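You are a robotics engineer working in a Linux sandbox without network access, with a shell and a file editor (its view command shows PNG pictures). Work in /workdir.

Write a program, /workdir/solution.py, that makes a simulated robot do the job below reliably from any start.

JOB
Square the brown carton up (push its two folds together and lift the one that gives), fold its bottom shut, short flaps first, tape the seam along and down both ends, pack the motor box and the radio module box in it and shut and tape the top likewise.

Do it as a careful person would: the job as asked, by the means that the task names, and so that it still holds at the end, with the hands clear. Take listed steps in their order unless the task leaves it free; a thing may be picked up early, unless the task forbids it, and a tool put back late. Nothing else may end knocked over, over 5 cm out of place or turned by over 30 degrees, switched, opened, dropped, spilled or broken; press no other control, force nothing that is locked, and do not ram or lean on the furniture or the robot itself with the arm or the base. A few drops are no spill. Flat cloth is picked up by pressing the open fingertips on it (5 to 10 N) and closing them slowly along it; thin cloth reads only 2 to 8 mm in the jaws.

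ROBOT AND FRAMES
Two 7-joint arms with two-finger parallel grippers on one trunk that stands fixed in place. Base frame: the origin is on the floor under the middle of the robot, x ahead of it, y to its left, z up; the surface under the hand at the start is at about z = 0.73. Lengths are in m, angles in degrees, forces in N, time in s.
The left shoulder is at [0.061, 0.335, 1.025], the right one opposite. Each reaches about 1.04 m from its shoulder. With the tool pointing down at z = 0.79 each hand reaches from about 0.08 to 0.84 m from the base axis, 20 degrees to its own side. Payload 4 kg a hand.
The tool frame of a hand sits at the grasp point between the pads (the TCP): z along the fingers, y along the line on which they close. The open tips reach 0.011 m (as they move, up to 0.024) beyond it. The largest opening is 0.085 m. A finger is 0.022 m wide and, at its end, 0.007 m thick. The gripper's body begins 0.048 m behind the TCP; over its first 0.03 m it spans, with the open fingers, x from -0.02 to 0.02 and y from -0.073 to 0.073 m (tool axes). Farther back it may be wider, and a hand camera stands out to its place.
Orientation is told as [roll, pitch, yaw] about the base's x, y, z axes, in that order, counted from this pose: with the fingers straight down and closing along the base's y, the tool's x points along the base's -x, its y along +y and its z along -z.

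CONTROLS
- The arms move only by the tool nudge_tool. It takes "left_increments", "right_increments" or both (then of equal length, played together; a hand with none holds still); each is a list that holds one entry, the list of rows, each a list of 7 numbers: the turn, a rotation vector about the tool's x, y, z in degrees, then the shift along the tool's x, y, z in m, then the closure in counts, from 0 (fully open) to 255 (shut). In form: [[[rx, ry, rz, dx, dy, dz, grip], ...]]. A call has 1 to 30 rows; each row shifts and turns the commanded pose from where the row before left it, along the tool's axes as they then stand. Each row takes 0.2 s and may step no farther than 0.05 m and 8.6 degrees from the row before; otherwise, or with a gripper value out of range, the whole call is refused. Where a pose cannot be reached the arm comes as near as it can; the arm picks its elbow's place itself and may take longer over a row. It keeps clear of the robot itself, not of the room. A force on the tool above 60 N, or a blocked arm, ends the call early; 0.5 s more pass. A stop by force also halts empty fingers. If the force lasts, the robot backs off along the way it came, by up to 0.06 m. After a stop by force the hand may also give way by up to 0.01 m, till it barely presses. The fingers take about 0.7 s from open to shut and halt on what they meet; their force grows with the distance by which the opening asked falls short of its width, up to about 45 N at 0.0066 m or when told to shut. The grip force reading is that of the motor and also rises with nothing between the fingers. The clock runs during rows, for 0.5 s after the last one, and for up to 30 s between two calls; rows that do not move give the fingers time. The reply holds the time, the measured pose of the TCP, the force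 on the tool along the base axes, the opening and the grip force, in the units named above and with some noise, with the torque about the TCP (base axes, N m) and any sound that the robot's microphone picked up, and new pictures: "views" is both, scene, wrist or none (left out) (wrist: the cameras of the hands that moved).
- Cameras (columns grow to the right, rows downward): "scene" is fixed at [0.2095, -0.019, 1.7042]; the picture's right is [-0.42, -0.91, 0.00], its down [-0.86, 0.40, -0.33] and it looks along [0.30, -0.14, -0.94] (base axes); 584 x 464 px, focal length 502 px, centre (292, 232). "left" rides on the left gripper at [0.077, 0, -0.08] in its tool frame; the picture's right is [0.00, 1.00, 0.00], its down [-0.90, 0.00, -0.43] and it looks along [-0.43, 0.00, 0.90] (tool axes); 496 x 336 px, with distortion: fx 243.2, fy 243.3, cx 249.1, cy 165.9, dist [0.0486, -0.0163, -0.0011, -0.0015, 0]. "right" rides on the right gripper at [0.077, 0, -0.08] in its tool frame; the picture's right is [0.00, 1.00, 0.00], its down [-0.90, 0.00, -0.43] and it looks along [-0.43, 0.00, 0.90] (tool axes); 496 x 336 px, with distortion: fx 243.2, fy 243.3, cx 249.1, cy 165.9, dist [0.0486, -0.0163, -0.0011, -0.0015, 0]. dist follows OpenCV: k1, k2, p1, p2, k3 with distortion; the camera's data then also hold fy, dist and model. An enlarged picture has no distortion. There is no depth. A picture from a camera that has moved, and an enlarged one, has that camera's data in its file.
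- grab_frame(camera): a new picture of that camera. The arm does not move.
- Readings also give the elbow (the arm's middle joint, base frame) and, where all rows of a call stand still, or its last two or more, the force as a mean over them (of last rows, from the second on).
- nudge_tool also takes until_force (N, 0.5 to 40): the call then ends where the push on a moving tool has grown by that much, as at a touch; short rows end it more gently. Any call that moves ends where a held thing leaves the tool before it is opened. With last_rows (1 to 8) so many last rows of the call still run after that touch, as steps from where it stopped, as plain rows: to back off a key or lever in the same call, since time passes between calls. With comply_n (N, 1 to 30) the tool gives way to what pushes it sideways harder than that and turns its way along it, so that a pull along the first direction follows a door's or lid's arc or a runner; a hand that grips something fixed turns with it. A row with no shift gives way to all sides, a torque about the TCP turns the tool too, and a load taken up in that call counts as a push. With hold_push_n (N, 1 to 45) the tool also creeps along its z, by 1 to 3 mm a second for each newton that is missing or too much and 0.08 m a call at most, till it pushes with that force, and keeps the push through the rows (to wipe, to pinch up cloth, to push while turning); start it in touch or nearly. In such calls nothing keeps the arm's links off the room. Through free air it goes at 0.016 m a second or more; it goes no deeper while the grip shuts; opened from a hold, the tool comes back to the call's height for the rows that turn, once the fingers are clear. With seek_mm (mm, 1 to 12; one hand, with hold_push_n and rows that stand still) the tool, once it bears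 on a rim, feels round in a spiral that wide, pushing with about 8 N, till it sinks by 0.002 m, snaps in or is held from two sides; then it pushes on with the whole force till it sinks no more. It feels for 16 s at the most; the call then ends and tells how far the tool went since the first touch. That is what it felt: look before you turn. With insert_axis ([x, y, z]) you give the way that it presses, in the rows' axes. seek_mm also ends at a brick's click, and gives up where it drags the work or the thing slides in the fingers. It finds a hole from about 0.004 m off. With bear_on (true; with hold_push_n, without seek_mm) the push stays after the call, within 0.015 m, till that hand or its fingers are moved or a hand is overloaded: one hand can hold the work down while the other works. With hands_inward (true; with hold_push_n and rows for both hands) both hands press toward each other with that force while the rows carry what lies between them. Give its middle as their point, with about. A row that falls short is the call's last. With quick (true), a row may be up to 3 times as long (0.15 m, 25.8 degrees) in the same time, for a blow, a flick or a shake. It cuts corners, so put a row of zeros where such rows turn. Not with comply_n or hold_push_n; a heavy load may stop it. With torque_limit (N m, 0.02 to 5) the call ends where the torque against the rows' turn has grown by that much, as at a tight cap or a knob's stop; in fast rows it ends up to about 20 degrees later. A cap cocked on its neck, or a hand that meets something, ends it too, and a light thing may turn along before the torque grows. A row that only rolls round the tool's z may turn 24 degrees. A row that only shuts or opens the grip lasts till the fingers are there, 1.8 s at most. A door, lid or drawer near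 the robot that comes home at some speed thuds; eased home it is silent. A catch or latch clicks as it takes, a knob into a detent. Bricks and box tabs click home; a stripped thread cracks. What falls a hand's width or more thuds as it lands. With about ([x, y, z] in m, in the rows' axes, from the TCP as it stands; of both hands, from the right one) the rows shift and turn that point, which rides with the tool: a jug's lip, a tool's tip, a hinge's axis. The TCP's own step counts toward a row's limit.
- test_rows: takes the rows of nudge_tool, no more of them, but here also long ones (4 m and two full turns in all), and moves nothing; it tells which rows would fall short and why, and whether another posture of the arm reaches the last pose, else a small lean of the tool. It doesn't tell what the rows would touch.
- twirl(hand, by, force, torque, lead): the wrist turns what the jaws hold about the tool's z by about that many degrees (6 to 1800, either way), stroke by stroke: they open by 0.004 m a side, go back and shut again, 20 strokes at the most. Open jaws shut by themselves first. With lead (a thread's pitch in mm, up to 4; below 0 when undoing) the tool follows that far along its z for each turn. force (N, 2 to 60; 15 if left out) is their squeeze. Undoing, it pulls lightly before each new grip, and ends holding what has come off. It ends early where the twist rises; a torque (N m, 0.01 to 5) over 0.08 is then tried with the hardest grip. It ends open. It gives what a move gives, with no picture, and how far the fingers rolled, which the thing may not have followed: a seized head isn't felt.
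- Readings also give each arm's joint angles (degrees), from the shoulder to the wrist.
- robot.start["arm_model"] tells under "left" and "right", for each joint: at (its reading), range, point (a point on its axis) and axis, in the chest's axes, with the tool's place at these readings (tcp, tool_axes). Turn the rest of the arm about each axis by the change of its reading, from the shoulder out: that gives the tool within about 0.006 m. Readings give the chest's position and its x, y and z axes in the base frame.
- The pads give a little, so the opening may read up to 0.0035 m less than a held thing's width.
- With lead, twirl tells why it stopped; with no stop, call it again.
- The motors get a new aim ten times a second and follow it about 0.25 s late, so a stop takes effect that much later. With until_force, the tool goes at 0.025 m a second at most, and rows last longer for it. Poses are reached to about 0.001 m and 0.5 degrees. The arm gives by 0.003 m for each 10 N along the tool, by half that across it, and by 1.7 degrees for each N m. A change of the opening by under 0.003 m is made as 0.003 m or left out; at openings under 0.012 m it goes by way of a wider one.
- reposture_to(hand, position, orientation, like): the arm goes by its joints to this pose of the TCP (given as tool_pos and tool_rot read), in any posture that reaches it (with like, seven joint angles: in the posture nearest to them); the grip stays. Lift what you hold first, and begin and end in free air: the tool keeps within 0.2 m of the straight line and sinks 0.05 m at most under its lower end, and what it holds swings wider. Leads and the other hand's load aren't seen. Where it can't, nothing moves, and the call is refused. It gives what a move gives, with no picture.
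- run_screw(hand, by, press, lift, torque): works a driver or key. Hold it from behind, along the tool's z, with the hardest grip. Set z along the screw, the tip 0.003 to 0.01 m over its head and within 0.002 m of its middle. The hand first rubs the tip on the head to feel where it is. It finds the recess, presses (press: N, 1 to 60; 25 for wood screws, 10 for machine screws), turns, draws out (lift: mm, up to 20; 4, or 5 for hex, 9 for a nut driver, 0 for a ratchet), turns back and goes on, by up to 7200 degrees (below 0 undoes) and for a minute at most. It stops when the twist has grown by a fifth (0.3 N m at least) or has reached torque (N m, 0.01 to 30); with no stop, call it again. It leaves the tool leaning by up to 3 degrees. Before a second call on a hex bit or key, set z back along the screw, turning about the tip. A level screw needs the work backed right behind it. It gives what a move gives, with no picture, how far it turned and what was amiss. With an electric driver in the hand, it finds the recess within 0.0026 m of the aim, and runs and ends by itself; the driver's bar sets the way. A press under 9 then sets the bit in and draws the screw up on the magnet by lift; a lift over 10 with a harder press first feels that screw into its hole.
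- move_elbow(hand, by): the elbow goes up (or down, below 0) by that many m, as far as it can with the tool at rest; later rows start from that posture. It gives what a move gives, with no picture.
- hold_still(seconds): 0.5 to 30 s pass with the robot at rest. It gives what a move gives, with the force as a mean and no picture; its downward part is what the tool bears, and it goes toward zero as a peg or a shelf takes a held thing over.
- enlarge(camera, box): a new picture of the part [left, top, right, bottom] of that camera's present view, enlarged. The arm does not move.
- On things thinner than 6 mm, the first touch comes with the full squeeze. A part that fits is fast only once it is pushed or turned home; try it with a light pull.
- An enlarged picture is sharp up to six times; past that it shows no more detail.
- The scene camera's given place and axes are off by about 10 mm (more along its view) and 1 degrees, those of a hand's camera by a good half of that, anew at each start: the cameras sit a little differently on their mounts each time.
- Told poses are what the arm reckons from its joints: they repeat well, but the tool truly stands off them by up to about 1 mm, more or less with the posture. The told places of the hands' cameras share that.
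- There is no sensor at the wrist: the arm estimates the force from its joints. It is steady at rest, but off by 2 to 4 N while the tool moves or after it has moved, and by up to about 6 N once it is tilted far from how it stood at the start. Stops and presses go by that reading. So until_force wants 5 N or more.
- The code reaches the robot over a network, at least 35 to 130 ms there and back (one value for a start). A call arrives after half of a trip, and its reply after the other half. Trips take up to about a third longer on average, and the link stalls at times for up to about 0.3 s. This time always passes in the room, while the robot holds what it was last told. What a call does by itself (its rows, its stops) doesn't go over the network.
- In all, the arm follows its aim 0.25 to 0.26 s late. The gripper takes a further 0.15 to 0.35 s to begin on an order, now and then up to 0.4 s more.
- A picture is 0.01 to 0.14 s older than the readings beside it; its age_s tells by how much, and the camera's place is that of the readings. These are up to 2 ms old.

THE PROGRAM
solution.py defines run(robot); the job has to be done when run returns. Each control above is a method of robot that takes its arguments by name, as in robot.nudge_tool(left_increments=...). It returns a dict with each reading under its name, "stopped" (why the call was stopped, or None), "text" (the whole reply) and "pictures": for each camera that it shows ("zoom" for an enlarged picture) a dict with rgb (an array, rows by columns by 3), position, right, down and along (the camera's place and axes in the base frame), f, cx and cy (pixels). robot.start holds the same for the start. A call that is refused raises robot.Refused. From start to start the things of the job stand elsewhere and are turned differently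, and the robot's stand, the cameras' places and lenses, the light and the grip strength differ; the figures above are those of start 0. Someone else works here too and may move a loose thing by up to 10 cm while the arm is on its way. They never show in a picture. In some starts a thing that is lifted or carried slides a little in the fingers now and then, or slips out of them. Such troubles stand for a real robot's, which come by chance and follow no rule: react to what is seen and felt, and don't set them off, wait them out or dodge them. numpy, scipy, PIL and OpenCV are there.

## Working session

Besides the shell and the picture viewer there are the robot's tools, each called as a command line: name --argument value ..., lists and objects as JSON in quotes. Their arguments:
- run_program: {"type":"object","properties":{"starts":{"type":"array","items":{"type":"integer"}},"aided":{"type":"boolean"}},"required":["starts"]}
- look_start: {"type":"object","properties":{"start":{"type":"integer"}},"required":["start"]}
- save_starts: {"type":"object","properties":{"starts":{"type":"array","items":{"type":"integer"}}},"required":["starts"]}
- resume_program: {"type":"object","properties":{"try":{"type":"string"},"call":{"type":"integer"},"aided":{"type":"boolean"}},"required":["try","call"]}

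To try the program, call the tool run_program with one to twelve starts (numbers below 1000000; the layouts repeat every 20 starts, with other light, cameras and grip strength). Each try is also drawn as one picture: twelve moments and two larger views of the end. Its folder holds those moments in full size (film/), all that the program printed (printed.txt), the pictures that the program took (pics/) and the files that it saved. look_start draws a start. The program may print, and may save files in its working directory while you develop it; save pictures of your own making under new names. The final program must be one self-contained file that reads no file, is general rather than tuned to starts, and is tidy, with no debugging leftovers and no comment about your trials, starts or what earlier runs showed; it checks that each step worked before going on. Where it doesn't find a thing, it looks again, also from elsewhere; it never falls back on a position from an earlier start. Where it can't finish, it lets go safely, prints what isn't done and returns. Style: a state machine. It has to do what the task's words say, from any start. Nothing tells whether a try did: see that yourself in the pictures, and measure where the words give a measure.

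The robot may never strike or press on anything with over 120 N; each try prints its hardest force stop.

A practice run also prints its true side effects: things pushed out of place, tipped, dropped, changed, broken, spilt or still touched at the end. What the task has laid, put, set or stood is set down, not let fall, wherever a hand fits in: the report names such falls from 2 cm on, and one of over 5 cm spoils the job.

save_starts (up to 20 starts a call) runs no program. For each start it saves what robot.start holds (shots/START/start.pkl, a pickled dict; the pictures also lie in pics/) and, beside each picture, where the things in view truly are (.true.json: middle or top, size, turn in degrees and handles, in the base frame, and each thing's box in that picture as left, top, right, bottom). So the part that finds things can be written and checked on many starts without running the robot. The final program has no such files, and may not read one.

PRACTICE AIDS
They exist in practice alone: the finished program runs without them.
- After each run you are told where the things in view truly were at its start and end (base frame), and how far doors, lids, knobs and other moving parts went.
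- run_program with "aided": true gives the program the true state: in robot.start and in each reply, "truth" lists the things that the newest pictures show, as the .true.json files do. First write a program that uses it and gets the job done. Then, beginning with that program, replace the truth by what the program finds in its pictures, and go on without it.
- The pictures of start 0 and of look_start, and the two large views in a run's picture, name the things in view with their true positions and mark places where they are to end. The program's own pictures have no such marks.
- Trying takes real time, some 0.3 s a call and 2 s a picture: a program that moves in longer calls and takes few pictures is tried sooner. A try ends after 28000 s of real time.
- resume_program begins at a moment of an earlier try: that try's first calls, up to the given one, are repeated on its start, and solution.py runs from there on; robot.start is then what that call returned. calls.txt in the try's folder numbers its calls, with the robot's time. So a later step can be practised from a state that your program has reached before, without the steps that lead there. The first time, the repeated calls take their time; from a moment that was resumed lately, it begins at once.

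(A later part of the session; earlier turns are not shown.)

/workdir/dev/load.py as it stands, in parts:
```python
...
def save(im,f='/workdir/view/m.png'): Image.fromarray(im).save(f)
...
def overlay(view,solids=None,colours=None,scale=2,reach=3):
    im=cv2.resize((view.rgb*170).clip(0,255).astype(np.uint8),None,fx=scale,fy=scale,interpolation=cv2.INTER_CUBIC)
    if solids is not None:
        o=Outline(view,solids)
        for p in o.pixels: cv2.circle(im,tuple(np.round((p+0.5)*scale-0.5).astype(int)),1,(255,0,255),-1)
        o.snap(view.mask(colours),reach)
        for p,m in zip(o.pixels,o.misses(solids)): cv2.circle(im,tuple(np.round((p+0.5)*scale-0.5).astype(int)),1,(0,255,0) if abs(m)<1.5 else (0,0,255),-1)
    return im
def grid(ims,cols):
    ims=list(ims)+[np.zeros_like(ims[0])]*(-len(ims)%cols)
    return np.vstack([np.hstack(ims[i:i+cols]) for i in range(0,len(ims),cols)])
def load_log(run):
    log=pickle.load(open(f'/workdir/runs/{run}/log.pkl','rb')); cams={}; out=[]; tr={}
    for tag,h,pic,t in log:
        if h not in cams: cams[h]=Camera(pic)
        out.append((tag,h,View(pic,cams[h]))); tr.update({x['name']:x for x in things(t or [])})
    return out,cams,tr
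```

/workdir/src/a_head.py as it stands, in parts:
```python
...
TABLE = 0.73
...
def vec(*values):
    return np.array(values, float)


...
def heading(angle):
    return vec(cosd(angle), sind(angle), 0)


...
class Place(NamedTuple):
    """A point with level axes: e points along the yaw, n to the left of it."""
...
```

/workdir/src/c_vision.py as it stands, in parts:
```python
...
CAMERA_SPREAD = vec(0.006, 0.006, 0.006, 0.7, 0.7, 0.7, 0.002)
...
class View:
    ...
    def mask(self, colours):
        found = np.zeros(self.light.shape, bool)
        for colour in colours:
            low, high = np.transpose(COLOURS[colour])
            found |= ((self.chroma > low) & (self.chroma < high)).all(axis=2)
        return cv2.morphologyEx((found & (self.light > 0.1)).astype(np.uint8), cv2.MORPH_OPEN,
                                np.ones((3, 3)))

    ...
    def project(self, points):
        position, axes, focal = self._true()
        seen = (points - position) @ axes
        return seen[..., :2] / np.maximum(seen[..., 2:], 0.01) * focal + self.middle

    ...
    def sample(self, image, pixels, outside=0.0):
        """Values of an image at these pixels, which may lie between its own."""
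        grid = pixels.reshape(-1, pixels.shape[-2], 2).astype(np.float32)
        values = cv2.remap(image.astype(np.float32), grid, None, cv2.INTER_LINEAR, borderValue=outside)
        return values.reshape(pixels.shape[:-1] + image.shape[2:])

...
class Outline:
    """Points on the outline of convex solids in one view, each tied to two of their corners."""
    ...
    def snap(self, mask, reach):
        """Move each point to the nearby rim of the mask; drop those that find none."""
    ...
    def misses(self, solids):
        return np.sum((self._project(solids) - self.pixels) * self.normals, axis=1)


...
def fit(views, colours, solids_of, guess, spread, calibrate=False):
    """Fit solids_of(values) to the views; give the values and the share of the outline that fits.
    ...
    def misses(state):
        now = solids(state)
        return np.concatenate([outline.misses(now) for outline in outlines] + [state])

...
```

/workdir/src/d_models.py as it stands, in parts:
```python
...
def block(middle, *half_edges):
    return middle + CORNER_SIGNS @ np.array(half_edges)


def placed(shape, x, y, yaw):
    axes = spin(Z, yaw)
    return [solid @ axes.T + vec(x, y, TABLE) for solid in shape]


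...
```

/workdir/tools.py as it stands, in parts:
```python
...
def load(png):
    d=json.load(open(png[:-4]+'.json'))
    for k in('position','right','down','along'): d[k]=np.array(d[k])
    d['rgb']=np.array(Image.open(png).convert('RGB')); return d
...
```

```bash
cd /workdir; for f in dev/load.py dev/t1.py dev/collect.py dev/layouts.py dev/tail.py dev/e14.py dev/e15.py dev/e16.py dev/e17.py; do echo "#### $f"; cat $f; done; cat mont.py; python3 dev/layouts.py
```

```text
#### dev/load.py
import glob,sys,json,pickle
for f in sorted(glob.glob('/workdir/src/*.py')): exec(compile(open(f).read(),f,'exec'))
np.set_printoptions(precision=4,suppress=True,linewidth=170)
class FakeRobot:
    def __init__(s,i): s.start=pickle.load(open(f'/workdir/shots/{i}/start.pkl','rb'))
from PIL import Image
def save(im,f='/workdir/view/m.png'): Image.fromarray(im).save(f)
def things(t): return t['things'] if isinstance(t,dict) else t
def overlay(view,solids=None,colours=None,scale=2,reach=3):
    im=cv2.resize((view.rgb*170).clip(0,255).astype(np.uint8),None,fx=scale,fy=scale,interpolation=cv2.INTER_CUBIC)
    if solids is not None:
        o=Outline(view,solids)
        for p in o.pixels: cv2.circle(im,tuple(np.round((p+0.5)*scale-0.5).astype(int)),1,(255,0,255),-1)
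        o.snap(view.mask(colours),reach)
        for p,m in zip(o.pixels,o.misses(solids)): cv2.circle(im,tuple(np.round((p+0.5)*scale-0.5).astype(int)),1,(0,255,0) if abs(m)<1.5 else (0,0,255),-1)
    return im
def grid(ims,cols):
    ims=list(ims)+[np.zeros_like(ims[0])]*(-len(ims)%cols)
    return np.vstack([np.hstack(ims[i:i+cols]) for i in range(0,len(ims),cols)])
def load_log(run):
    log=pickle.load(open(f'/workdir/runs/{run}/log.pkl','rb')); cams={}; out=[]; tr={}
    for tag,h,pic,t in log:
        if h not in cams: cams[h]=Camera(pic)
        out.append((tag,h,View(pic,cams[h]))); tr.update({x['name']:x for x in things(t or [])})
    return out,cams,tr
#### dev/t1.py
exec(open('/workdir/dev/load.py').read())
import time
for run in sys.argv[1:]:
    L,cams,tr=load_log(run); t=tr['brown carton']; c=vec(*t['centre'])+0.07*heading(t['yaw'])
    V=[v for tag,h,v in L if tag=='cal']; shape=flat_carton(); t0=time.time()
    p=V[0].patches(['card'],TABLE)[0]; pl=search(V[:1],['card'],shape,p.middle,np.arange(-180,0,4),0.03); t1=time.time()
    x,q=fit(V,['card'],lambda v:placed(shape,*v),vec(*pl.centre[:2],pl.yaw),vec(0.05,0.05,10),True)
    print(run,p.area,pl,x,round(q,2),'err',((x[:2]-c[:2])*1000).round(1),round(x[2]-t['yaw'],1),'time',t1-t0,time.time()-t1)
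    for h in cams: print(h,(cams[h].error*[1000,1000,1000,1,1,1,1000]).round(2))
    S=placed(shape,*x)
    for v in V:
        o=Outline(v,S); o.snap(v.mask(['card']),3); m=o.misses(S); print('  %d %.2f %.2f'%(len(m),np.median(m),m.std()),end='')
    print()
save(grid([overlay(v,S,['card'],1) for v in V]+[overlay(v,scale=1) for tag,h,v in L if tag in('gun','leaf')][:4],3))
#### dev/collect.py
import json
def run(robot):
    a=Arms(robot); log=[]
    def snap(tag,hands=SIDE):
        for h in hands:
            r=robot.grab_frame(camera=h); log.append((tag,h,r['pictures'][h],r.get('truth')))
        print(tag,[[int(q) for q in a.reading[h+'_joint angles']] for h in SIDE])
        return r
    def side(h,t,off): return heading(bearing(a.shoulder[h]-t)+SIDE[h]*off)
    try:
        for x,y,sl in((0.42,0.36,14),(0.45,0.14,14)):
            T=both(lambda h:vec(x,SIDE[h]*y-0.08,TABLE))
            a.travel(both(lambda h:viewing(T[h],side(h,T[h],45),sl,0.45))); a.move({'left':a.aim['left']},rest=1); snap('survey')
        tr={t['name']:t for l in log for t in l[3]} if not isinstance(log[0][3],dict) else {t['name']:t for l in log for t in l[3]['things']}
        t=tr['brown carton']; c=at_height(vec(*t['centre'])+0.07*heading(t['yaw']),TABLE)
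        for h in SIDE:
            o='left' if h=='right' else 'right'
            a.travel({o:Pose(vec(0.35,SIDE[o]*0.48,1.1),leaning(heading(-SIDE[o]*120)),OPEN)})
            for off,sl in((60,12),(140,5),(220,12),(300,25)):
                a.travel({h:viewing(c,side(h,c,off),sl,0.34)}); a.move({h:a.aim[h]},rest=1); snap('cal',[h])
        a.travel({'left':Pose(vec(0.35,0.48,1.1),leaning(heading(-120)),OPEN)})
        g=tr['red tape gun']; gc=vec(*g['centre'])
        for dx,d in((-0.03,0.33),(-0.03,0.22)):
            a.travel({'right':viewing(gc+dx*heading(g['yaw']),heading(g['yaw']),12,d)}); a.move({'right':a.aim['right']},rest=1); snap('gun',['right'])
        for y in(-0.3,-0.2):
            T=both(lambda h:vec(0.72,y+(0.35 if h=='left' else 0),0.8))
            a.travel(both(lambda h:viewing(T[h],heading(180+SIDE[h]*(10 if h=='left' else 30)),35,0.45))); a.move({'left':a.aim['left']},rest=1); snap('leaf')
        a.travel({'right':Pose(vec(0.35,-0.48,1.1),leaning(heading(120)),OPEN)})
        for n in('motor box','radio module box'):
            m=tr[n]; a.travel({'left':Pose(at_height(m['centre'],0.88),leaning(heading(wrap(m['yaw'],180))),OPEN)}); a.move({'left':a.aim['left']},rest=1); snap(n,['left'])
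    except Setback as e: print('SETBACK',e,a.reading['text'])
    import pickle; pickle.dump(log,open('log.pkl','wb'))
#### dev/layouts.py
import json,glob,numpy as np
def layout(s):
    T={}
    for f in glob.glob(f'/workdir/shots/{s}/pics/*.true.json'):
        for t in json.load(open(f))['things']: T[t['name']]=t
    return T
if __name__=='__main__':
    import cv2
    names=set()
    ims=[]
    for s in range(20):
        T=layout(s); names|=set(T)
        o=[]
        im=np.full((300,420,3),255,np.uint8)
        def px(p): return (int((0.65-p[1])*280),int((1.1-p[0])*280))
        def rect(c,sx,sy,yaw,col):
            u=np.array([np.cos(np.radians(yaw)),np.sin(np.radians(yaw))]); v=np.array([-u[1],u[0]])
            P=[px(np.array(c[:2])+a*sx/2*u+b*sy/2*v) for a,b in((1,1),(1,-1),(-1,-1),(-1,1))]
            cv2.polylines(im,[np.array(P)],True,col,1); return P
        for k,col in(('brown carton',(0,100,160)),('motor box',(255,0,0)),('radio module box',(0,160,0)),('red tape gun',(0,0,255)),('folded orange t-shirt',(0,140,255)),('carton leaflet',(0,0,0))):
            t=T.get(k)
            if not t: o.append(' '*19); continue
            c=np.array(t['centre']); y=t['yaw']; o.append('%5.2f %5.2f %5.0f |'%(c[0],c[1],y))
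            if k=='brown carton':
                u=np.array([np.cos(np.radians(y)),np.sin(np.radians(y)),0]); rect(c+0.07*u,0.34,0.236,y,col); cv2.circle(im,px(c-0.1*u),3,col,-1)
            else: rect(c,t['size'][0],t['size'][1],y,col)
        ts=T.get('folded orange t-shirt')
        if ts:
            cv2.line(im,px((ts['centre'][0]-0.19,0.6)),px((ts['centre'][0]-0.19,-0.8)),(150,150,150)); cv2.line(im,px((0.1,ts['centre'][1]-1.06)),px((1,ts['centre'][1]-1.06)),(150,150,150))
        for y in(0.335,-0.335): cv2.circle(im,px((0.061,y)),6,(90,90,90),-1)
        cv2.putText(im,str(s),(5,20),0,0.7,(0,0,0),2); cv2.rectangle(im,(0,0),(419,299),(200,200,200)); ims.append(im)
        print('%2d'%s,' '.join(o))
    print(names)
    cv2.imwrite('/workdir/view/layouts.png',np.vstack([np.hstack(ims[i:i+4]) for i in range(0,20,4)]))
#### dev/tail.py
_run=run
def run(robot):
    try: _run(robot)
    except Abort: print('ABORTED')
#### dev/e14.py
def run(robot):
    b=Bot(robot); b.g={'left':0,'right':0}
    k=Car(0.489,-0.06,15,0.899)
    shut_flaps(b,k)
    k=true_car(b,0.899)
    tape(b,k,V(0.511,-0.629,0.759),0)
    k=true_car(b,0.899)
    c=roll_over(b,k.at(0,0,-0.05),k.yaw,-10,-100,[(s,z) for s in(-0.1035,0.1035) for z in(0.05,-0.119)],(0.49,-0.06),15)
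    c=roll_over(b,c+0.02*Z,15,-10,-100,[(s,z) for s in(-0.05,0.119) for z in(-0.1235,0.0835)],V(0.49,-0.06)-0.02*k.e[:2],15)
    print(b.truth['brown carton inside'])
#### dev/e15.py
def run(robot):
    b=Bot(robot); b.g={'left':0,'right':0}
    k=Car(0.4926,-0.0555,15,0.899)
    tape(b,k,V(0.511,-0.629,0.759),0)
    k=true_car(b,0.899)
    end_view(b,'left',k.c,k.e,-1); travel(b,'left',V(0.45,0.25,1.05),down(0))
    end_view(b,'right',k.c,k.e,1)
#### dev/e16.py
def run(robot):
    b=Bot(robot); b.g={'left':0,'right':0}
    k=Car(0.495,-0.051,17,0.899)
    print(pinch3(k.c,k.n,0,0.07))
    turn(b,k.at(0,0,-0.083),k.yaw,0,180,V(0.49,-0.06,TZ+0.083),18,0.9)
    print(b.truth['brown carton inside'])
#### dev/e17.py
def run(robot):
    b=Bot(robot); b.g={'left':255,'right':255}
    k=Car(0.492,-0.059,19,0.83)
    b.truth['motor box']=dict(centre=[0.69,0.218,0.75],yaw=180); b.truth['radio module box']=dict(centre=[0.693,0.027,0.746],yaw=99)
    pack(b,k,'radio module box',0.052,0.032,0.043,-1)
    b.truth['motor box']=dict(centre=[0.69,0.218,0.75],yaw=180)
    pack(b,k,'motor box',0.056,0.04,-0.055,1)
    k=true_car(b,0.83)
    shut_flaps(b,k)
    k=true_car(b,0.83)
    tape(b,k,V(0.511,-0.629,0.759),0)
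    k=true_car(b,0.83)
    end_view(b,'left',k.c,k.e,-1); travel(b,'left',V(0.45,0.25,1.05),down(0))
    end_view(b,'right',k.c,k.e,1)
import sys
from PIL import Image, ImageDraw
def mont(files,out,cols=3,scale=1.0):
    ims=[Image.open(f).convert('RGB') for f in files]
    w=max(i.width for i in ims); h=max(i.height for i in ims)
    w=int(w*scale);h=int(h*scale)
    rows=(len(ims)+cols-1)//cols
    W=Image.new('RGB',(w*cols,h*rows))
    for k,i in enumerate(ims):
        i=i.resize((int(i.width*scale),int(i.height*scale)),Image.LANCZOS)
        ImageDraw.Draw(i).text((3,3),files[k].split('/')[-1],fill=(255,255,0))
        W.paste(i,((k%cols)*w,(k//cols)*h))
    W.save(out)
if __name__=='__main__':
    mont(sys.argv[4:],sys.argv[1],int(sys.argv[2]),float(sys.argv[3]))
 0  0.42 -0.20   -88 |  0.50  0.08    68 |  0.69  0.03    99 |  0.51 -0.63     0 |  0.49  0.27   -89 |  0.83 -0.28   -94 |
 1  0.31 -0.16   -69 |  0.54  0.14   -90 |  0.47 -0.01   156 |  0.39 -0.53    20 |  0.39  0.32   -91 |  0.72 -0.25   -97 |
 2  0.48 -0.20   -78 |  0.49  0.17   149 |  0.51  0.01   150 |  0.54 -0.50     3 |  0.54  0.37   -89 |                    
 3  0.36 -0.21   -60 |  0.37  0.03   178 |  0.47  0.05    82 |  0.48 -0.52    22 |  0.39  0.32   -91 |  0.72 -0.11  -100 |
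 4  0.51 -0.19  -113 |  0.40  0.01   140 |  0.57  0.04   -52 |  0.49 -0.53    -4 |  0.44  0.32   -91 |  0.79 -0.29   -84 |
 5  0.50 -0.12   -77 |  0.60  0.22    98 |  0.47  0.08    -9 |  0.46 -0.48    23 |  0.44  0.42   -91 |  0.74 -0.12   -80 |
 6  0.48 -0.09  -132 |  0.32  0.11    63 |  0.48  0.12   143 |  0.46 -0.43    30 |  0.39  0.42   -91 |  0.77 -0.16   -88 |
 7  0.33 -0.10   -97 |  0.46  0.11    70 |  0.31  0.10  -174 |  0.52 -0.49    -7 |  0.39  0.42   -91 |  0.65 -0.13   -89 |
 8  0.37 -0.29   -56 |  0.31 -0.01   163 |  0.47  0.04   114 |  0.52 -0.65    -4 |                      0.73 -0.20   -93 |
 9  0.47  0.04   -99 |  0.57  0.20   -92 |  0.46  0.26  -168 |                      0.54  0.47   -91 |                    
10  0.63 -0.10   -99 |  0.38 -0.08   176 |  0.59  0.09   -52 |  0.60 -0.58    27 |  0.49  0.32   -91 |  0.87 -0.20   -91 |
11  0.54 -0.21  -121 |  0.46  0.01   136 |  0.45  0.13     0 |  0.49 -0.56   -16 |  0.49  0.32   -89 |  0.82 -0.30   -94 |
12  0.49 -0.12    15 |  0.57  0.10    -5 |  0.50  0.21   140 |  0.53 -0.37    16 |  0.49  0.42   -91 |                    
13  0.48 -0.02     7 |  0.35  0.13  -154 |  0.46  0.15  -137 |  0.49 -0.43    21 |  0.49  0.37   -89 |  0.82 -0.13  -101 |
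14  0.41 -0.03   -89 |  0.32  0.13   152 |  0.43  0.23    63 |                      0.44  0.47   -91 |  0.74  0.06   -79 |
15  0.60 -0.10  -112 |  0.48  0.13  -107 |  0.42 -0.07    -8 |                      0.54  0.32   -91 |                    
16  0.42 -0.01   -79 |  0.42  0.27    26 |  0.57  0.18  -102 |  0.53 -0.34     6 |  0.44  0.47   -89 |  0.79 -0.02   -87 |
17  0.47 -0.10  -104 |  0.60  0.11   134 |  0.65 -0.07   104 |  0.58 -0.44    10 |  0.49  0.37   -91 |                    
18  0.36 -0.32   -69 |  0.43 -0.10    27 |  0.55  0.05   142 |  0.56 -0.62    15 |  0.39  0.27   -89 |                    
19  0.49 -0.16   -91 |  0.57  0.09  -132 |  0.39  0.05     6 |  0.52 -0.48    10 |  0.49  0.37   -91 |  0.83 -0.26   -92 |
{'brown carton front top flap', 'brown carton back bottom flap', 'folded orange t-shirt', 'brown carton left top flap', 'brown carton', 'brown carton inside', 'brown carton left wall', 'brown carton right top flap', 'brown carton front bottom flap', 'carton leaflet', 'brown carton back top flap', 'motor box', 'brown carton left bottom flap', 'radio module box', 'red tape gun', 'brown carton right bottom flap', 'brown carton back wall'}
```

View /workdir/view/layouts.png

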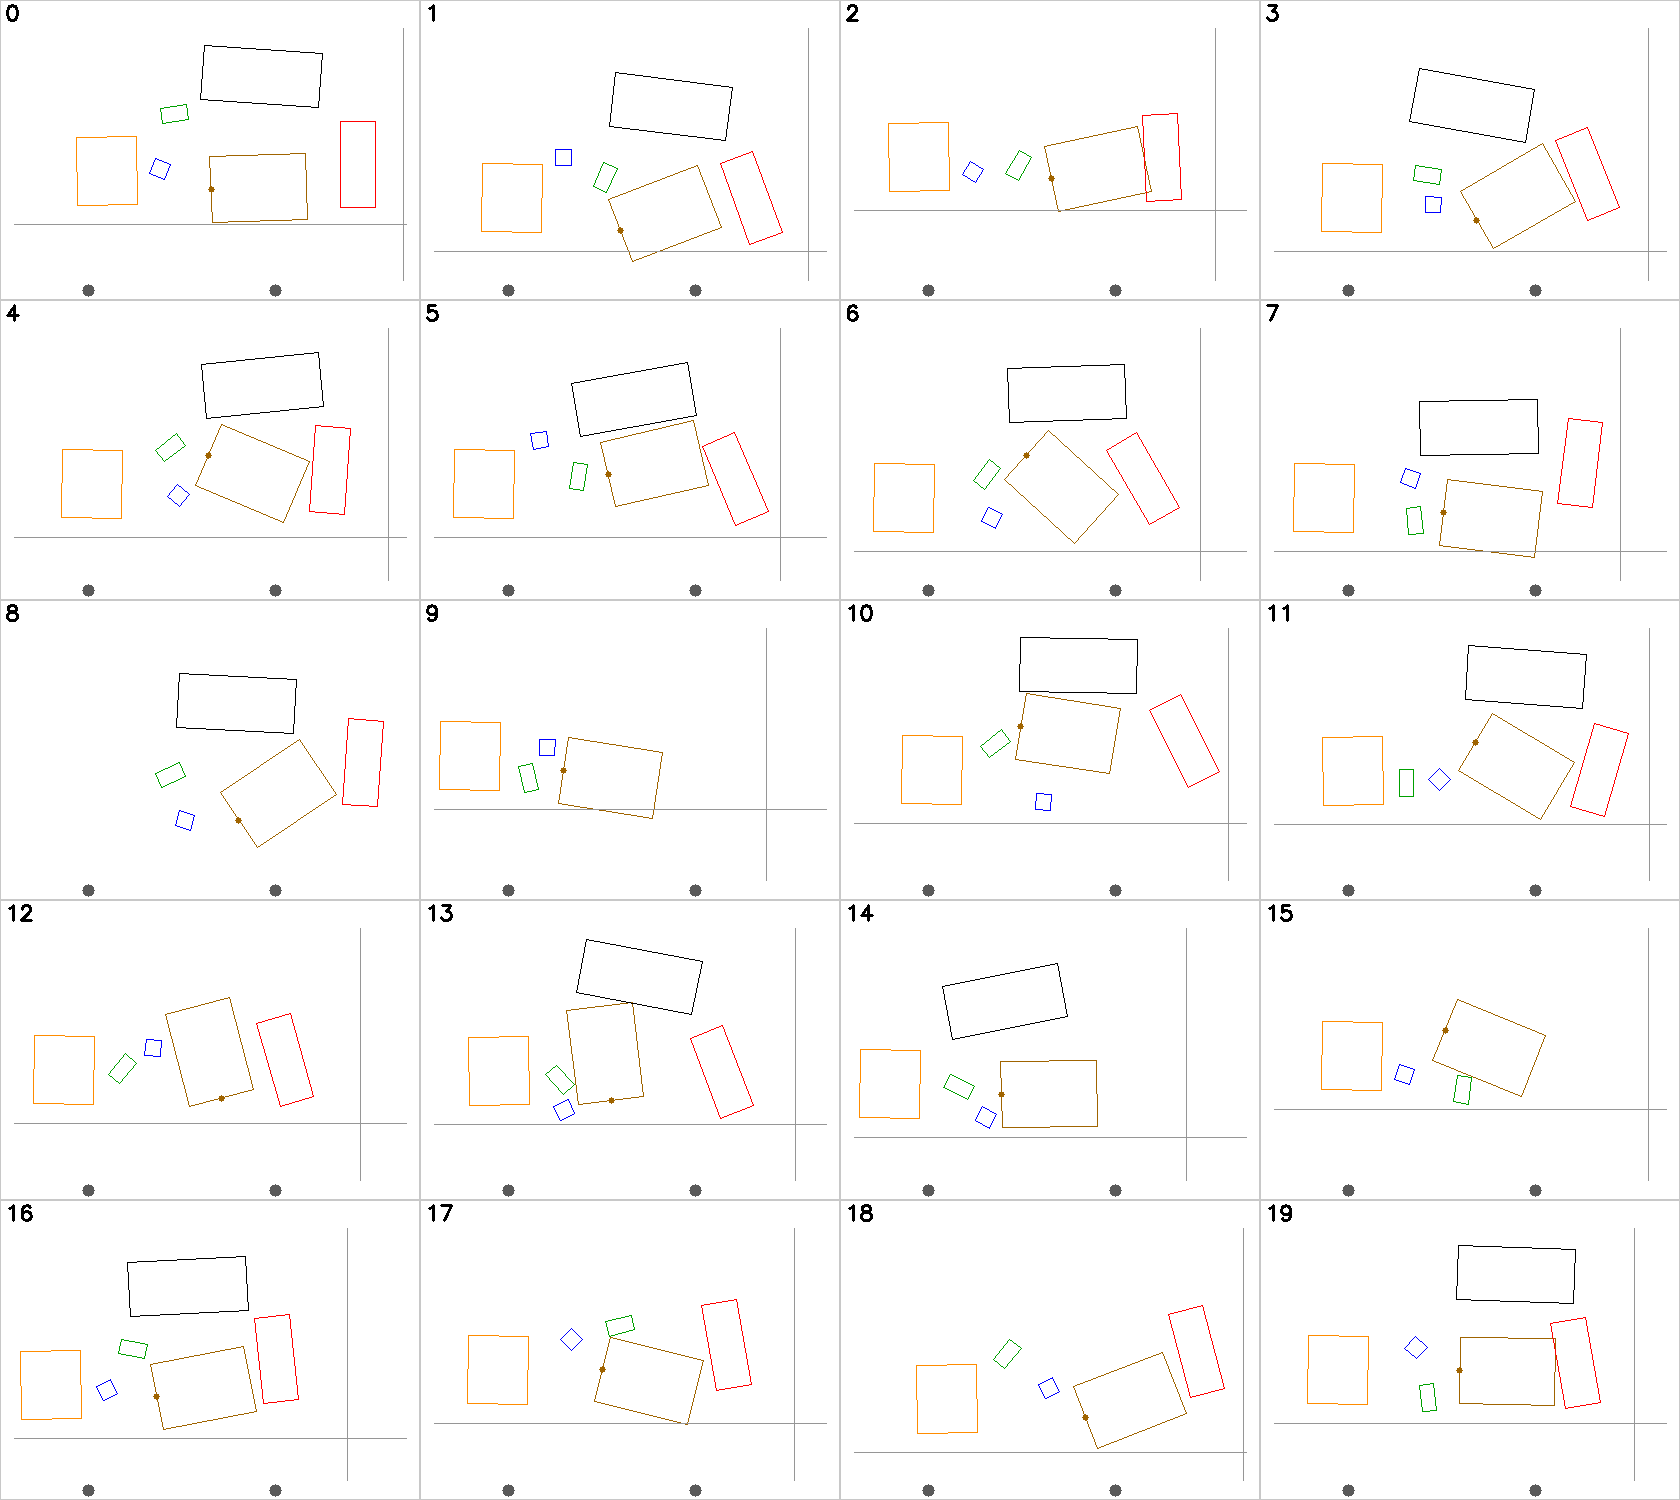

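```bash
cd /workdir; python3 dev/t1.py 044_start1 045_start7 045_start8 045_start10 045_start12; ls start0/pics
```

```text
044_start1 0.07860049571303757 Place(centre=array([ 0.3416, -0.2227,  0.73  ]), yaw=np.int64(-68)) [  0.3377  -0.2256 -69.5556] 0.9 err [ 0.6 -0.3] -0.6 time 0.030027151107788086 0.62674880027771
left [-0.27 -1.59  0.22  0.13 -0.58  0.87  0.22]
right [ 5.5   0.58 -1.73  0.09 -0.08  1.68 17.21]
  267 -0.02 0.80  248 -0.02 0.87  208 -0.03 0.76  253 0.04 0.78  227 -0.12 0.78  246 0.09 0.83  206 0.00 0.94  223 -0.03 0.98
045_start7 0.08174416126552472 Place(centre=array([ 0.3218, -0.1807,  0.73  ]), yaw=np.int64(-96)) [  0.3202  -0.1748 -98.1894] 0.93 err [ 0.8 -0.3] -1.2 time 0.02664971351623535 0.416975736618042
left [ 4.03  1.56  3.92  0.16 -0.2   1.14  0.39]
right [ 2.88 -5.84 -3.14 -0.58  0.02  1.29  0.1 ]
  252 0.07 0.81  229 -0.19 0.80  257 -0.03 0.79  198 0.06 0.71  272 -0.01 0.76  200 -0.16 0.81  238 0.13 0.86  207 -0.08 0.70
045_start8 0.08225347025140395 Place(centre=array([ 0.412 , -0.3526,  0.73  ]), yaw=np.int64(-56)) [  0.4074  -0.3447 -55.9198] 0.85 err [-0.7 -0.7] 0.1 time 0.025774240493774414 0.6367576122283936
left [ 3.25 -7.24  1.25  0.32  0.1  -0.16 -7.4 ]
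right [ -2.35  -0.28  -1.13   0.28  -0.02   0.   -10.42]
  260 -0.05 1.02  239 -0.02 0.95  218 -0.11 0.61  268 0.12 0.91  217 -0.18 0.76  280 0.07 1.07  212 0.12 0.87  254 0.14 0.87
045_start10 0.07514308230720251 Place(centre=array([ 0.5935, -0.1885,  0.73  ]), yaw=np.int64(-164)) [   0.5695   -0.2195 -188.8123] 0.32 err [-52.6 -55.4] -89.8 time 0.028657197952270508 0.5143735408782959
left [  7.01   1.02 -22.99  -0.54  -0.54   0.27   0.01]
right [ -6.02   0.4  -16.54  -0.57   1.22   0.95  -0.38]
  108 -0.13 1.17  50 -0.16 1.30  49 0.68 1.21  93 0.02 1.13  108 -0.12 0.83  129 0.31 1.01  52 -0.16 1.38  77 0.14 1.04
045_start12 0.0682951755903399 Place(centre=array([ 0.5466, -0.0874,  0.73  ]), yaw=np.int64(-164)) [   0.5588   -0.097  -161.9049] 0.59 err [2.2 0.9] -176.9 time 0.025908470153808594 0.7488434314727783
left [-14.24   4.37  13.33   0.2    1.66  -3.63 -53.74]
right [ -1.99 -15.38   0.46  -0.85   0.47  -2.18 -29.59]
  205 -1.17 2.00  264 -0.10 1.47  207 0.22 2.07  245 0.15 1.37  228 -0.61 1.24  247 0.54 1.92  208 0.04 1.49  244 -0.11 1.26
000_left.json
000_left.png
000_right.json
000_right.png
000_scene.json
000_scene.png
```

```bash
cd /workdir; python3 - <<'E'
import pickle
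for i in range(20):
    s=pickle.load(open(f'shots/{i}/start.pkl','rb'))
    print(i,[ (c,)+tuple(s['pictures'][c].get(k) for k in('f','fy','cx','cy')) for c in('scene','left','right')], s['pictures']['left']['dist'])
E
python3 dev/t1.py 045_start10
```

```text
0 [('scene', 501.9, None, 292.0, 232.0), ('left', 243.2, 243.3, 249.1, 165.9), ('right', 243.2, 243.3, 249.1, 165.9)] [ 0.0486 -0.0163 -0.0011 -0.0015  0.    ]
1 [('scene', 637.4, None, 292.0, 232.0), ('left', 243.2, 243.3, 249.1, 165.9), ('right', 243.2, 243.3, 249.1, 165.9)] [ 0.0486 -0.0163 -0.0011 -0.0015  0.    ]
2 [('scene', 416.4, None, 292.0, 232.0), ('left', 243.2, 243.3, 249.1, 165.9), ('right', 243.2, 243.3, 249.1, 165.9)] [ 0.0486 -0.0163 -0.0011 -0.0015  0.    ]
3 [('scene', 637.4, None, 292.0, 232.0), ('left', 243.2, 243.3, 249.1, 165.9), ('right', 243.2, 243.3, 249.1, 165.9)] [ 0.0486 -0.0163 -0.0011 -0.0015  0.    ]
4 [('scene', 508.6, None, 292.0, 232.0), ('left', 243.2, 243.3, 249.1, 165.9), ('right', 243.2, 243.3, 249.1, 165.9)] [ 0.0486 -0.0163 -0.0011 -0.0015  0.    ]
5 [('scene', 637.4, None, 292.0, 232.0), ('left', 243.2, 243.3, 249.1, 165.9), ('right', 243.2, 243.3, 249.1, 165.9)] [ 0.0486 -0.0163 -0.0011 -0.0015  0.    ]
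6 [('scene', 637.4, None, 292.0, 232.0), ('left', 243.2, 243.3, 249.1, 165.9), ('right', 243.2, 243.3, 249.1, 165.9)] [ 0.0486 -0.0163 -0.0011 -0.0015  0.    ]
7 [('scene', 503.8, None, 292.0, 232.0), ('left', 243.2, 243.3, 249.1, 165.9), ('right', 243.2, 243.3, 249.1, 165.9)] [ 0.0486 -0.0163 -0.0011 -0.0015  0.    ]
8 [('scene', 517.6, None, 292.0, 232.0), ('left', 243.2, 243.3, 249.1, 165.9), ('right', 243.2, 243.3, 249.1, 165.9)] [ 0.0486 -0.0163 -0.0011 -0.0015  0.    ]
9 [('scene', 637.4, None, 292.0, 232.0), ('left', 243.2, 243.3, 249.1, 165.9), ('right', 243.2, 243.3, 249.1, 165.9)] [ 0.0486 -0.0163 -0.0011 -0.0015  0.    ]
10 [('scene', 637.4, None, 292.0, 232.0), ('left', 243.2, 243.3, 249.1, 165.9), ('right', 243.2, 243.3, 249.1, 165.9)] [ 0.0486 -0.0163 -0.0011 -0.0015  0.    ]
11 [('scene', 637.4, None, 292.0, 232.0), ('left', 243.2, 243.3, 249.1, 165.9), ('right', 243.2, 243.3, 249.1, 165.9)] [ 0.0486 -0.0163 -0.0011 -0.0015  0.    ]
12 [('scene', 617.7, None, 292.0, 232.0), ('left', 243.2, 243.3, 249.1, 165.9), ('right', 243.2, 243.3, 249.1, 165.9)] [ 0.0486 -0.0163 -0.0011 -0.0015  0.    ]
13 [('scene', 429.1, None, 292.0, 232.0), ('left', 243.2, 243.3, 249.1, 165.9), ('right', 243.2, 243.3, 249.1, 165.9)] [ 0.0486 -0.0163 -0.0011 -0.0015  0.    ]
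14 [('scene', 486.9, None, 292.0, 232.0), ('left', 243.2, 243.3, 249.1, 165.9), ('right', 243.2, 243.3, 249.1, 165.9)] [ 0.0486 -0.0163 -0.0011 -0.0015  0.    ]
15 [('scene', 637.4, None, 292.0, 232.0), ('left', 243.2, 243.3, 249.1, 165.9), ('right', 243.2, 243.3, 249.1, 165.9)] [ 0.0486 -0.0163 -0.0011 -0.0015  0.    ]
16 [('scene', 637.4, None, 292.0, 232.0), ('left', 243.2, 243.3, 249.1, 165.9), ('right', 243.2, 243.3, 249.1, 165.9)] [ 0.0486 -0.0163 -0.0011 -0.0015  0.    ]
17 [('scene', 637.4, None, 292.0, 232.0), ('left', 243.2, 243.3, 249.1, 165.9), ('right', 243.2, 243.3, 249.1, 165.9)] [ 0.0486 -0.0163 -0.0011 -0.0015  0.    ]
18 [('scene', 637.4, None, 292.0, 232.0), ('left', 243.2, 243.3, 249.1, 165.9), ('right', 243.2, 243.3, 249.1, 165.9)] [ 0.0486 -0.0163 -0.0011 -0.0015  0.    ]
19 [('scene', 637.4, None, 292.0, 232.0), ('left', 243.2, 243.3, 249.1, 165.9), ('right', 243.2, 243.3, 249.1, 165.9)] [ 0.0486 -0.0163 -0.0011 -0.0015  0.    ]
045_start10 0.07514308230720251 Place(centre=array([ 0.5935, -0.1885,  0.73  ]), yaw=np.int64(-164)) [   0.5695   -0.2195 -188.8123] 0.32 err [-52.6 -55.4] -89.8 time 0.025347471237182617 0.4724290370941162
left [  7.01   1.02 -22.99  -0.54  -0.54   0.27   0.01]
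right [ -6.02   0.4  -16.54  -0.57   1.22   0.95  -0.38]
  108 -0.13 1.17  50 -0.16 1.30  49 0.68 1.21  93 0.02 1.13  108 -0.12 0.83  129 0.31 1.01  52 -0.16 1.38  77 0.14 1.04
```

View /workdir/view/m.png

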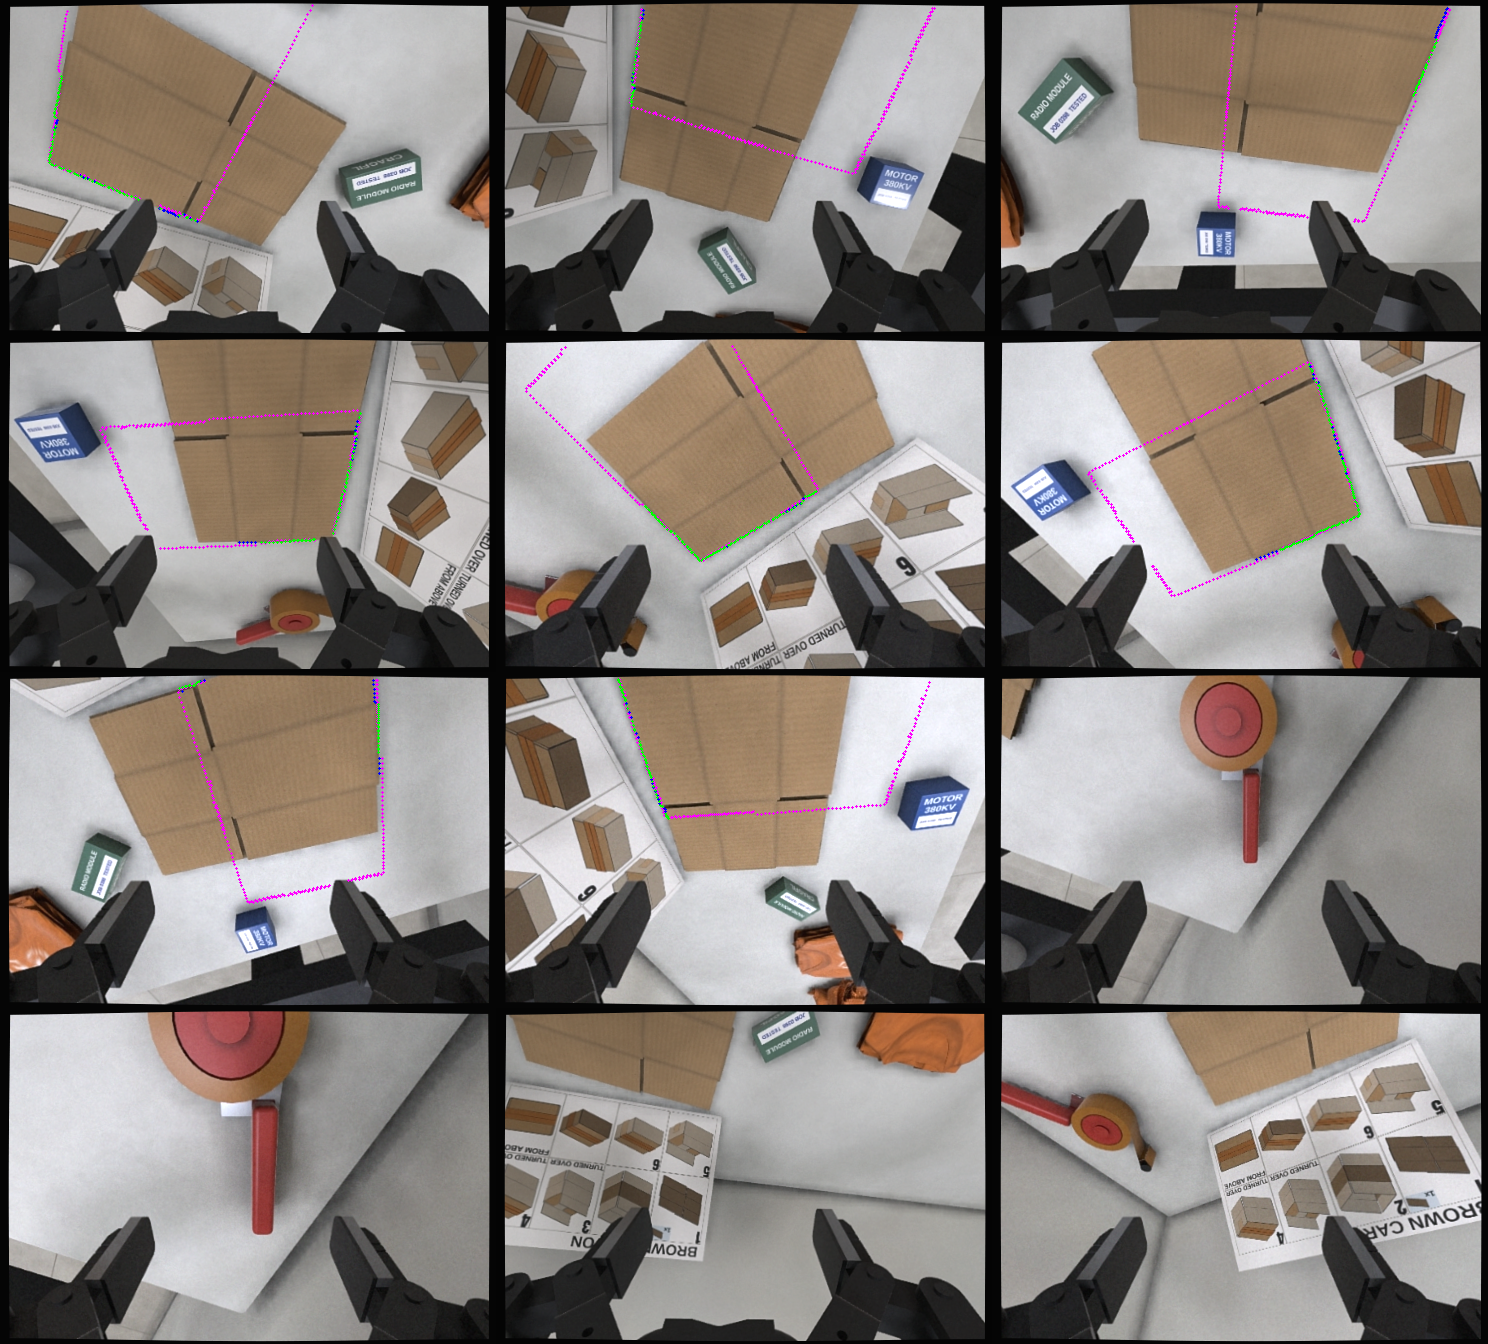

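```bash
cd /workdir; cat > dev/t2.py <<'E'
exec(open('/workdir/dev/load.py').read())
def flat(p):
    L,wl,ws,gap,t=p
    # outline model: bottom long at -x, bottom short at +x ; top short at -x, top long at +x
    S=[]
    for z0,x0,x1,w in((0,-L,0.03,wl),(0,0.03,L,ws),(1,-L,-0.03,ws),(1,-0.03,L,wl)):
        z=(0.5+z0)*t/2
        S.append(block(vec((x0+x1)/2,0,z),(x1-x0)/2*X,(w-0.07)*Y,t/4*Z))
        S.append(block(vec((x0+x1)/2,0,z),((x1-x0)/2-gap)*X,w*Y,t/4*Z))
    return S
for fs in (1e-5,0.03):
  CAMERA_SPREAD[6]=fs
  for run in '044_start1 045_start7 045_start8 045_start10 045_start12'.split():
    L,cams,tr=load_log(run); t=tr['brown carton']; c=vec(*t['centre'])+0.07*heading(t['yaw'])
    V=[v for tag,h,v in L if tag in('cal','survey')]
    g=vec(*c[:2],t['yaw'],0.17,0.1185,0.1145,0.003,0.008)
    x,q=fit(V,['card'],lambda v:placed(flat(v[3:]),*v[:3]),g,vec(0.05,0.05,10,.01,.01,.01,.01,.01),True)
    S=placed(flat(x[3:]),*x[:3]); ms=[]
    for v in V:
        o=Outline(v,S); o.snap(v.mask(['card']),3); ms+=list(o.misses(S))
    print(run,'q %.2f mad %.2f'%(q,np.median(np.abs(ms))),'err',((x[:2]-c[:2])*1000).round(1),round(x[2]-t['yaw'],1),(x[3:]*1000).round(1),*[(cams[h].error*[1000,1000,1000,1,1,1,1000]).round(1) for h in cams])
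save(grid([overlay(v,S,['card'],2) for v in V[4:8]],2))
E
python3 dev/t2.py
```

```text
044_start1 q 0.87 mad 0.50 err [ 1.  -1.2] 0.7 [171.8 120.3 116.5   3.7   4.7] [-3.8 -1.9  2.4  0.3  0.2 -0.3 -0. ] [ 8.3 -1.5  5.3  0.1 -0.2  0.7  0. ]
045_start7 q 0.83 mad 0.38 err [ 0.9 -1.7] 0.6 [172.4 120.5 117.8   3.7   1.4] [ 4.3 -2.7  5.8  0.   0.3 -0.6 -0. ] [-1.4 -6.2  0.3 -0.3  1.  -0.2 -0. ]
045_start8 q 0.83 mad 0.60 err [ 0.8 -2. ] 0.4 [173.9 121.3 119.4   3.7   2.7] [ 0.5 -9.3 -0.3  0.2  0.5 -0.5 -0. ] [-6.1 -0.8 -5.8  0.5  0.5 -0.1  0. ]
045_start10 q 0.82 mad 0.62 err [-0.4  0.3] -0.1 [172.5 120.  118.5   3.7   2.6] [ 8.5  4.3 -7.9  0.4 -0.6 -0.6  0. ] [ 5.9  3.2  4.6  0.5 -0.3  0.3  0. ]
045_start12 q 0.81 mad 0.53 err [1.3 0.3] -0.4 [173.6 121.1 120.5   4.    0.5] [-5.6  0.3 -3.3 -0.  -0.6 -0.5 -0. ] [  5.8 -13.7  -7.9  -0.4  -1.4   0.6   0. ]
044_start1 q 0.88 mad 0.48 err [ 1.  -1.3] 0.7 [172.3 120.6 116.5   3.9   4.8] [-4.  -2.3  1.1  0.2  0.2 -0.3  1.1] [ 9.8 -0.3 -4.1  0.2 -0.4  0.7 26.8]
045_start7 q 0.84 mad 0.36 err [ 0.8 -1.6] 0.7 [172.  120.1 117.6   3.7   1.2] [  4.4  -0.8  14.9   0.4   0.3  -0.6 -23.9] [-1.9 -6.1  2.1 -0.3  1.1 -0.2 -2.7]
045_start8 q 0.85 mad 0.60 err [ 0.7 -2.2] 0.4 [174.1 121.5 118.8   3.8   3. ] [-1.7 -9.3 -4.3  0.2  0.8 -0.5  8. ] [-6.3 -1.8 -8.1  0.3  0.6 -0.1  4.7]
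045_start10 q 0.82 mad 0.63 err [-0.4  0.2] -0.0 [172.7 120.2 119.1   3.7   2. ] [ 8.8  3.6 -9.4  0.3 -0.6 -0.6  4.5] [ 5.7  2.6 -1.1  0.4 -0.2  0.2 17.6]
045_start12 q 0.83 mad 0.56 err [1.3 0.3] -0.3 [173.7 121.2 120.2   3.9   0.6] [-6.2  1.4 -1.5  0.1 -0.5 -0.6 -6. ] [  5.3 -13.7 -10.1  -0.4  -1.3   0.5   6.2]
```

```bash
cd /workdir; sed -i 's/for fs in (1e-5,0.03)/for fs in (1e-5,)/' dev/t2.py; cat >> dev/t2.py <<'E'
def ortho(v,pl,z,half=(0.2,0.15),res=0.0005):
    xs=np.arange(-half[0],half[0],res); ys=np.arange(half[1],-half[1],-res)
    P=pl.centre+xs[None,:,None]*pl.e+ys[:,None,None]*pl.n; P[...,2]=z
    im=(v.sample(v.rgb,v.project(P))*170).clip(0,255).astype(np.uint8)
    f=lambda a,b:(int(round((a+half[0])/res)),int(round((half[1]-b)/res)))
    for a in(-0.17,0.17): cv2.line(im,f(a,-0.15),f(a,0.15),(255,0,255),1)
    for b in(-0.1185,0.1185): cv2.line(im,f(-0.2,b),f(0.2,b),(255,0,255),1)
    return im
pl=Place(vec(x[0],x[1],TABLE),x[2])
save(grid([ortho(v,pl,0.734) for v in V[4:10]],2))
E
python3 dev/t2.py
```

```text
044_start1 q 0.87 mad 0.50 err [ 1.  -1.2] 0.7 [171.8 120.3 116.5   3.7   4.7] [-3.8 -1.9  2.4  0.3  0.2 -0.3 -0. ] [ 8.3 -1.5  5.3  0.1 -0.2  0.7  0. ]
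045_start7 q 0.83 mad 0.38 err [ 0.9 -1.7] 0.6 [172.4 120.5 117.8   3.7   1.4] [ 4.3 -2.7  5.8  0.   0.3 -0.6 -0. ] [-1.4 -6.2  0.3 -0.3  1.  -0.2 -0. ]
045_start8 q 0.83 mad 0.60 err [ 0.8 -2. ] 0.4 [173.9 121.3 119.4   3.7   2.7] [ 0.5 -9.3 -0.3  0.2  0.5 -0.5 -0. ] [-6.1 -0.8 -5.8  0.5  0.5 -0.1  0. ]
045_start10 q 0.82 mad 0.62 err [-0.4  0.3] -0.1 [172.5 120.  118.5   3.7   2.6] [ 8.5  4.3 -7.9  0.4 -0.6 -0.6  0. ] [ 5.9  3.2  4.6  0.5 -0.3  0.3  0. ]
045_start12 q 0.81 mad 0.53 err [1.3 0.3] -0.4 [173.6 121.1 120.5   4.    0.5] [-5.6  0.3 -3.3 -0.  -0.6 -0.5 -0. ] [  5.8 -13.7  -7.9  -0.4  -1.4   0.6   0. ]
```

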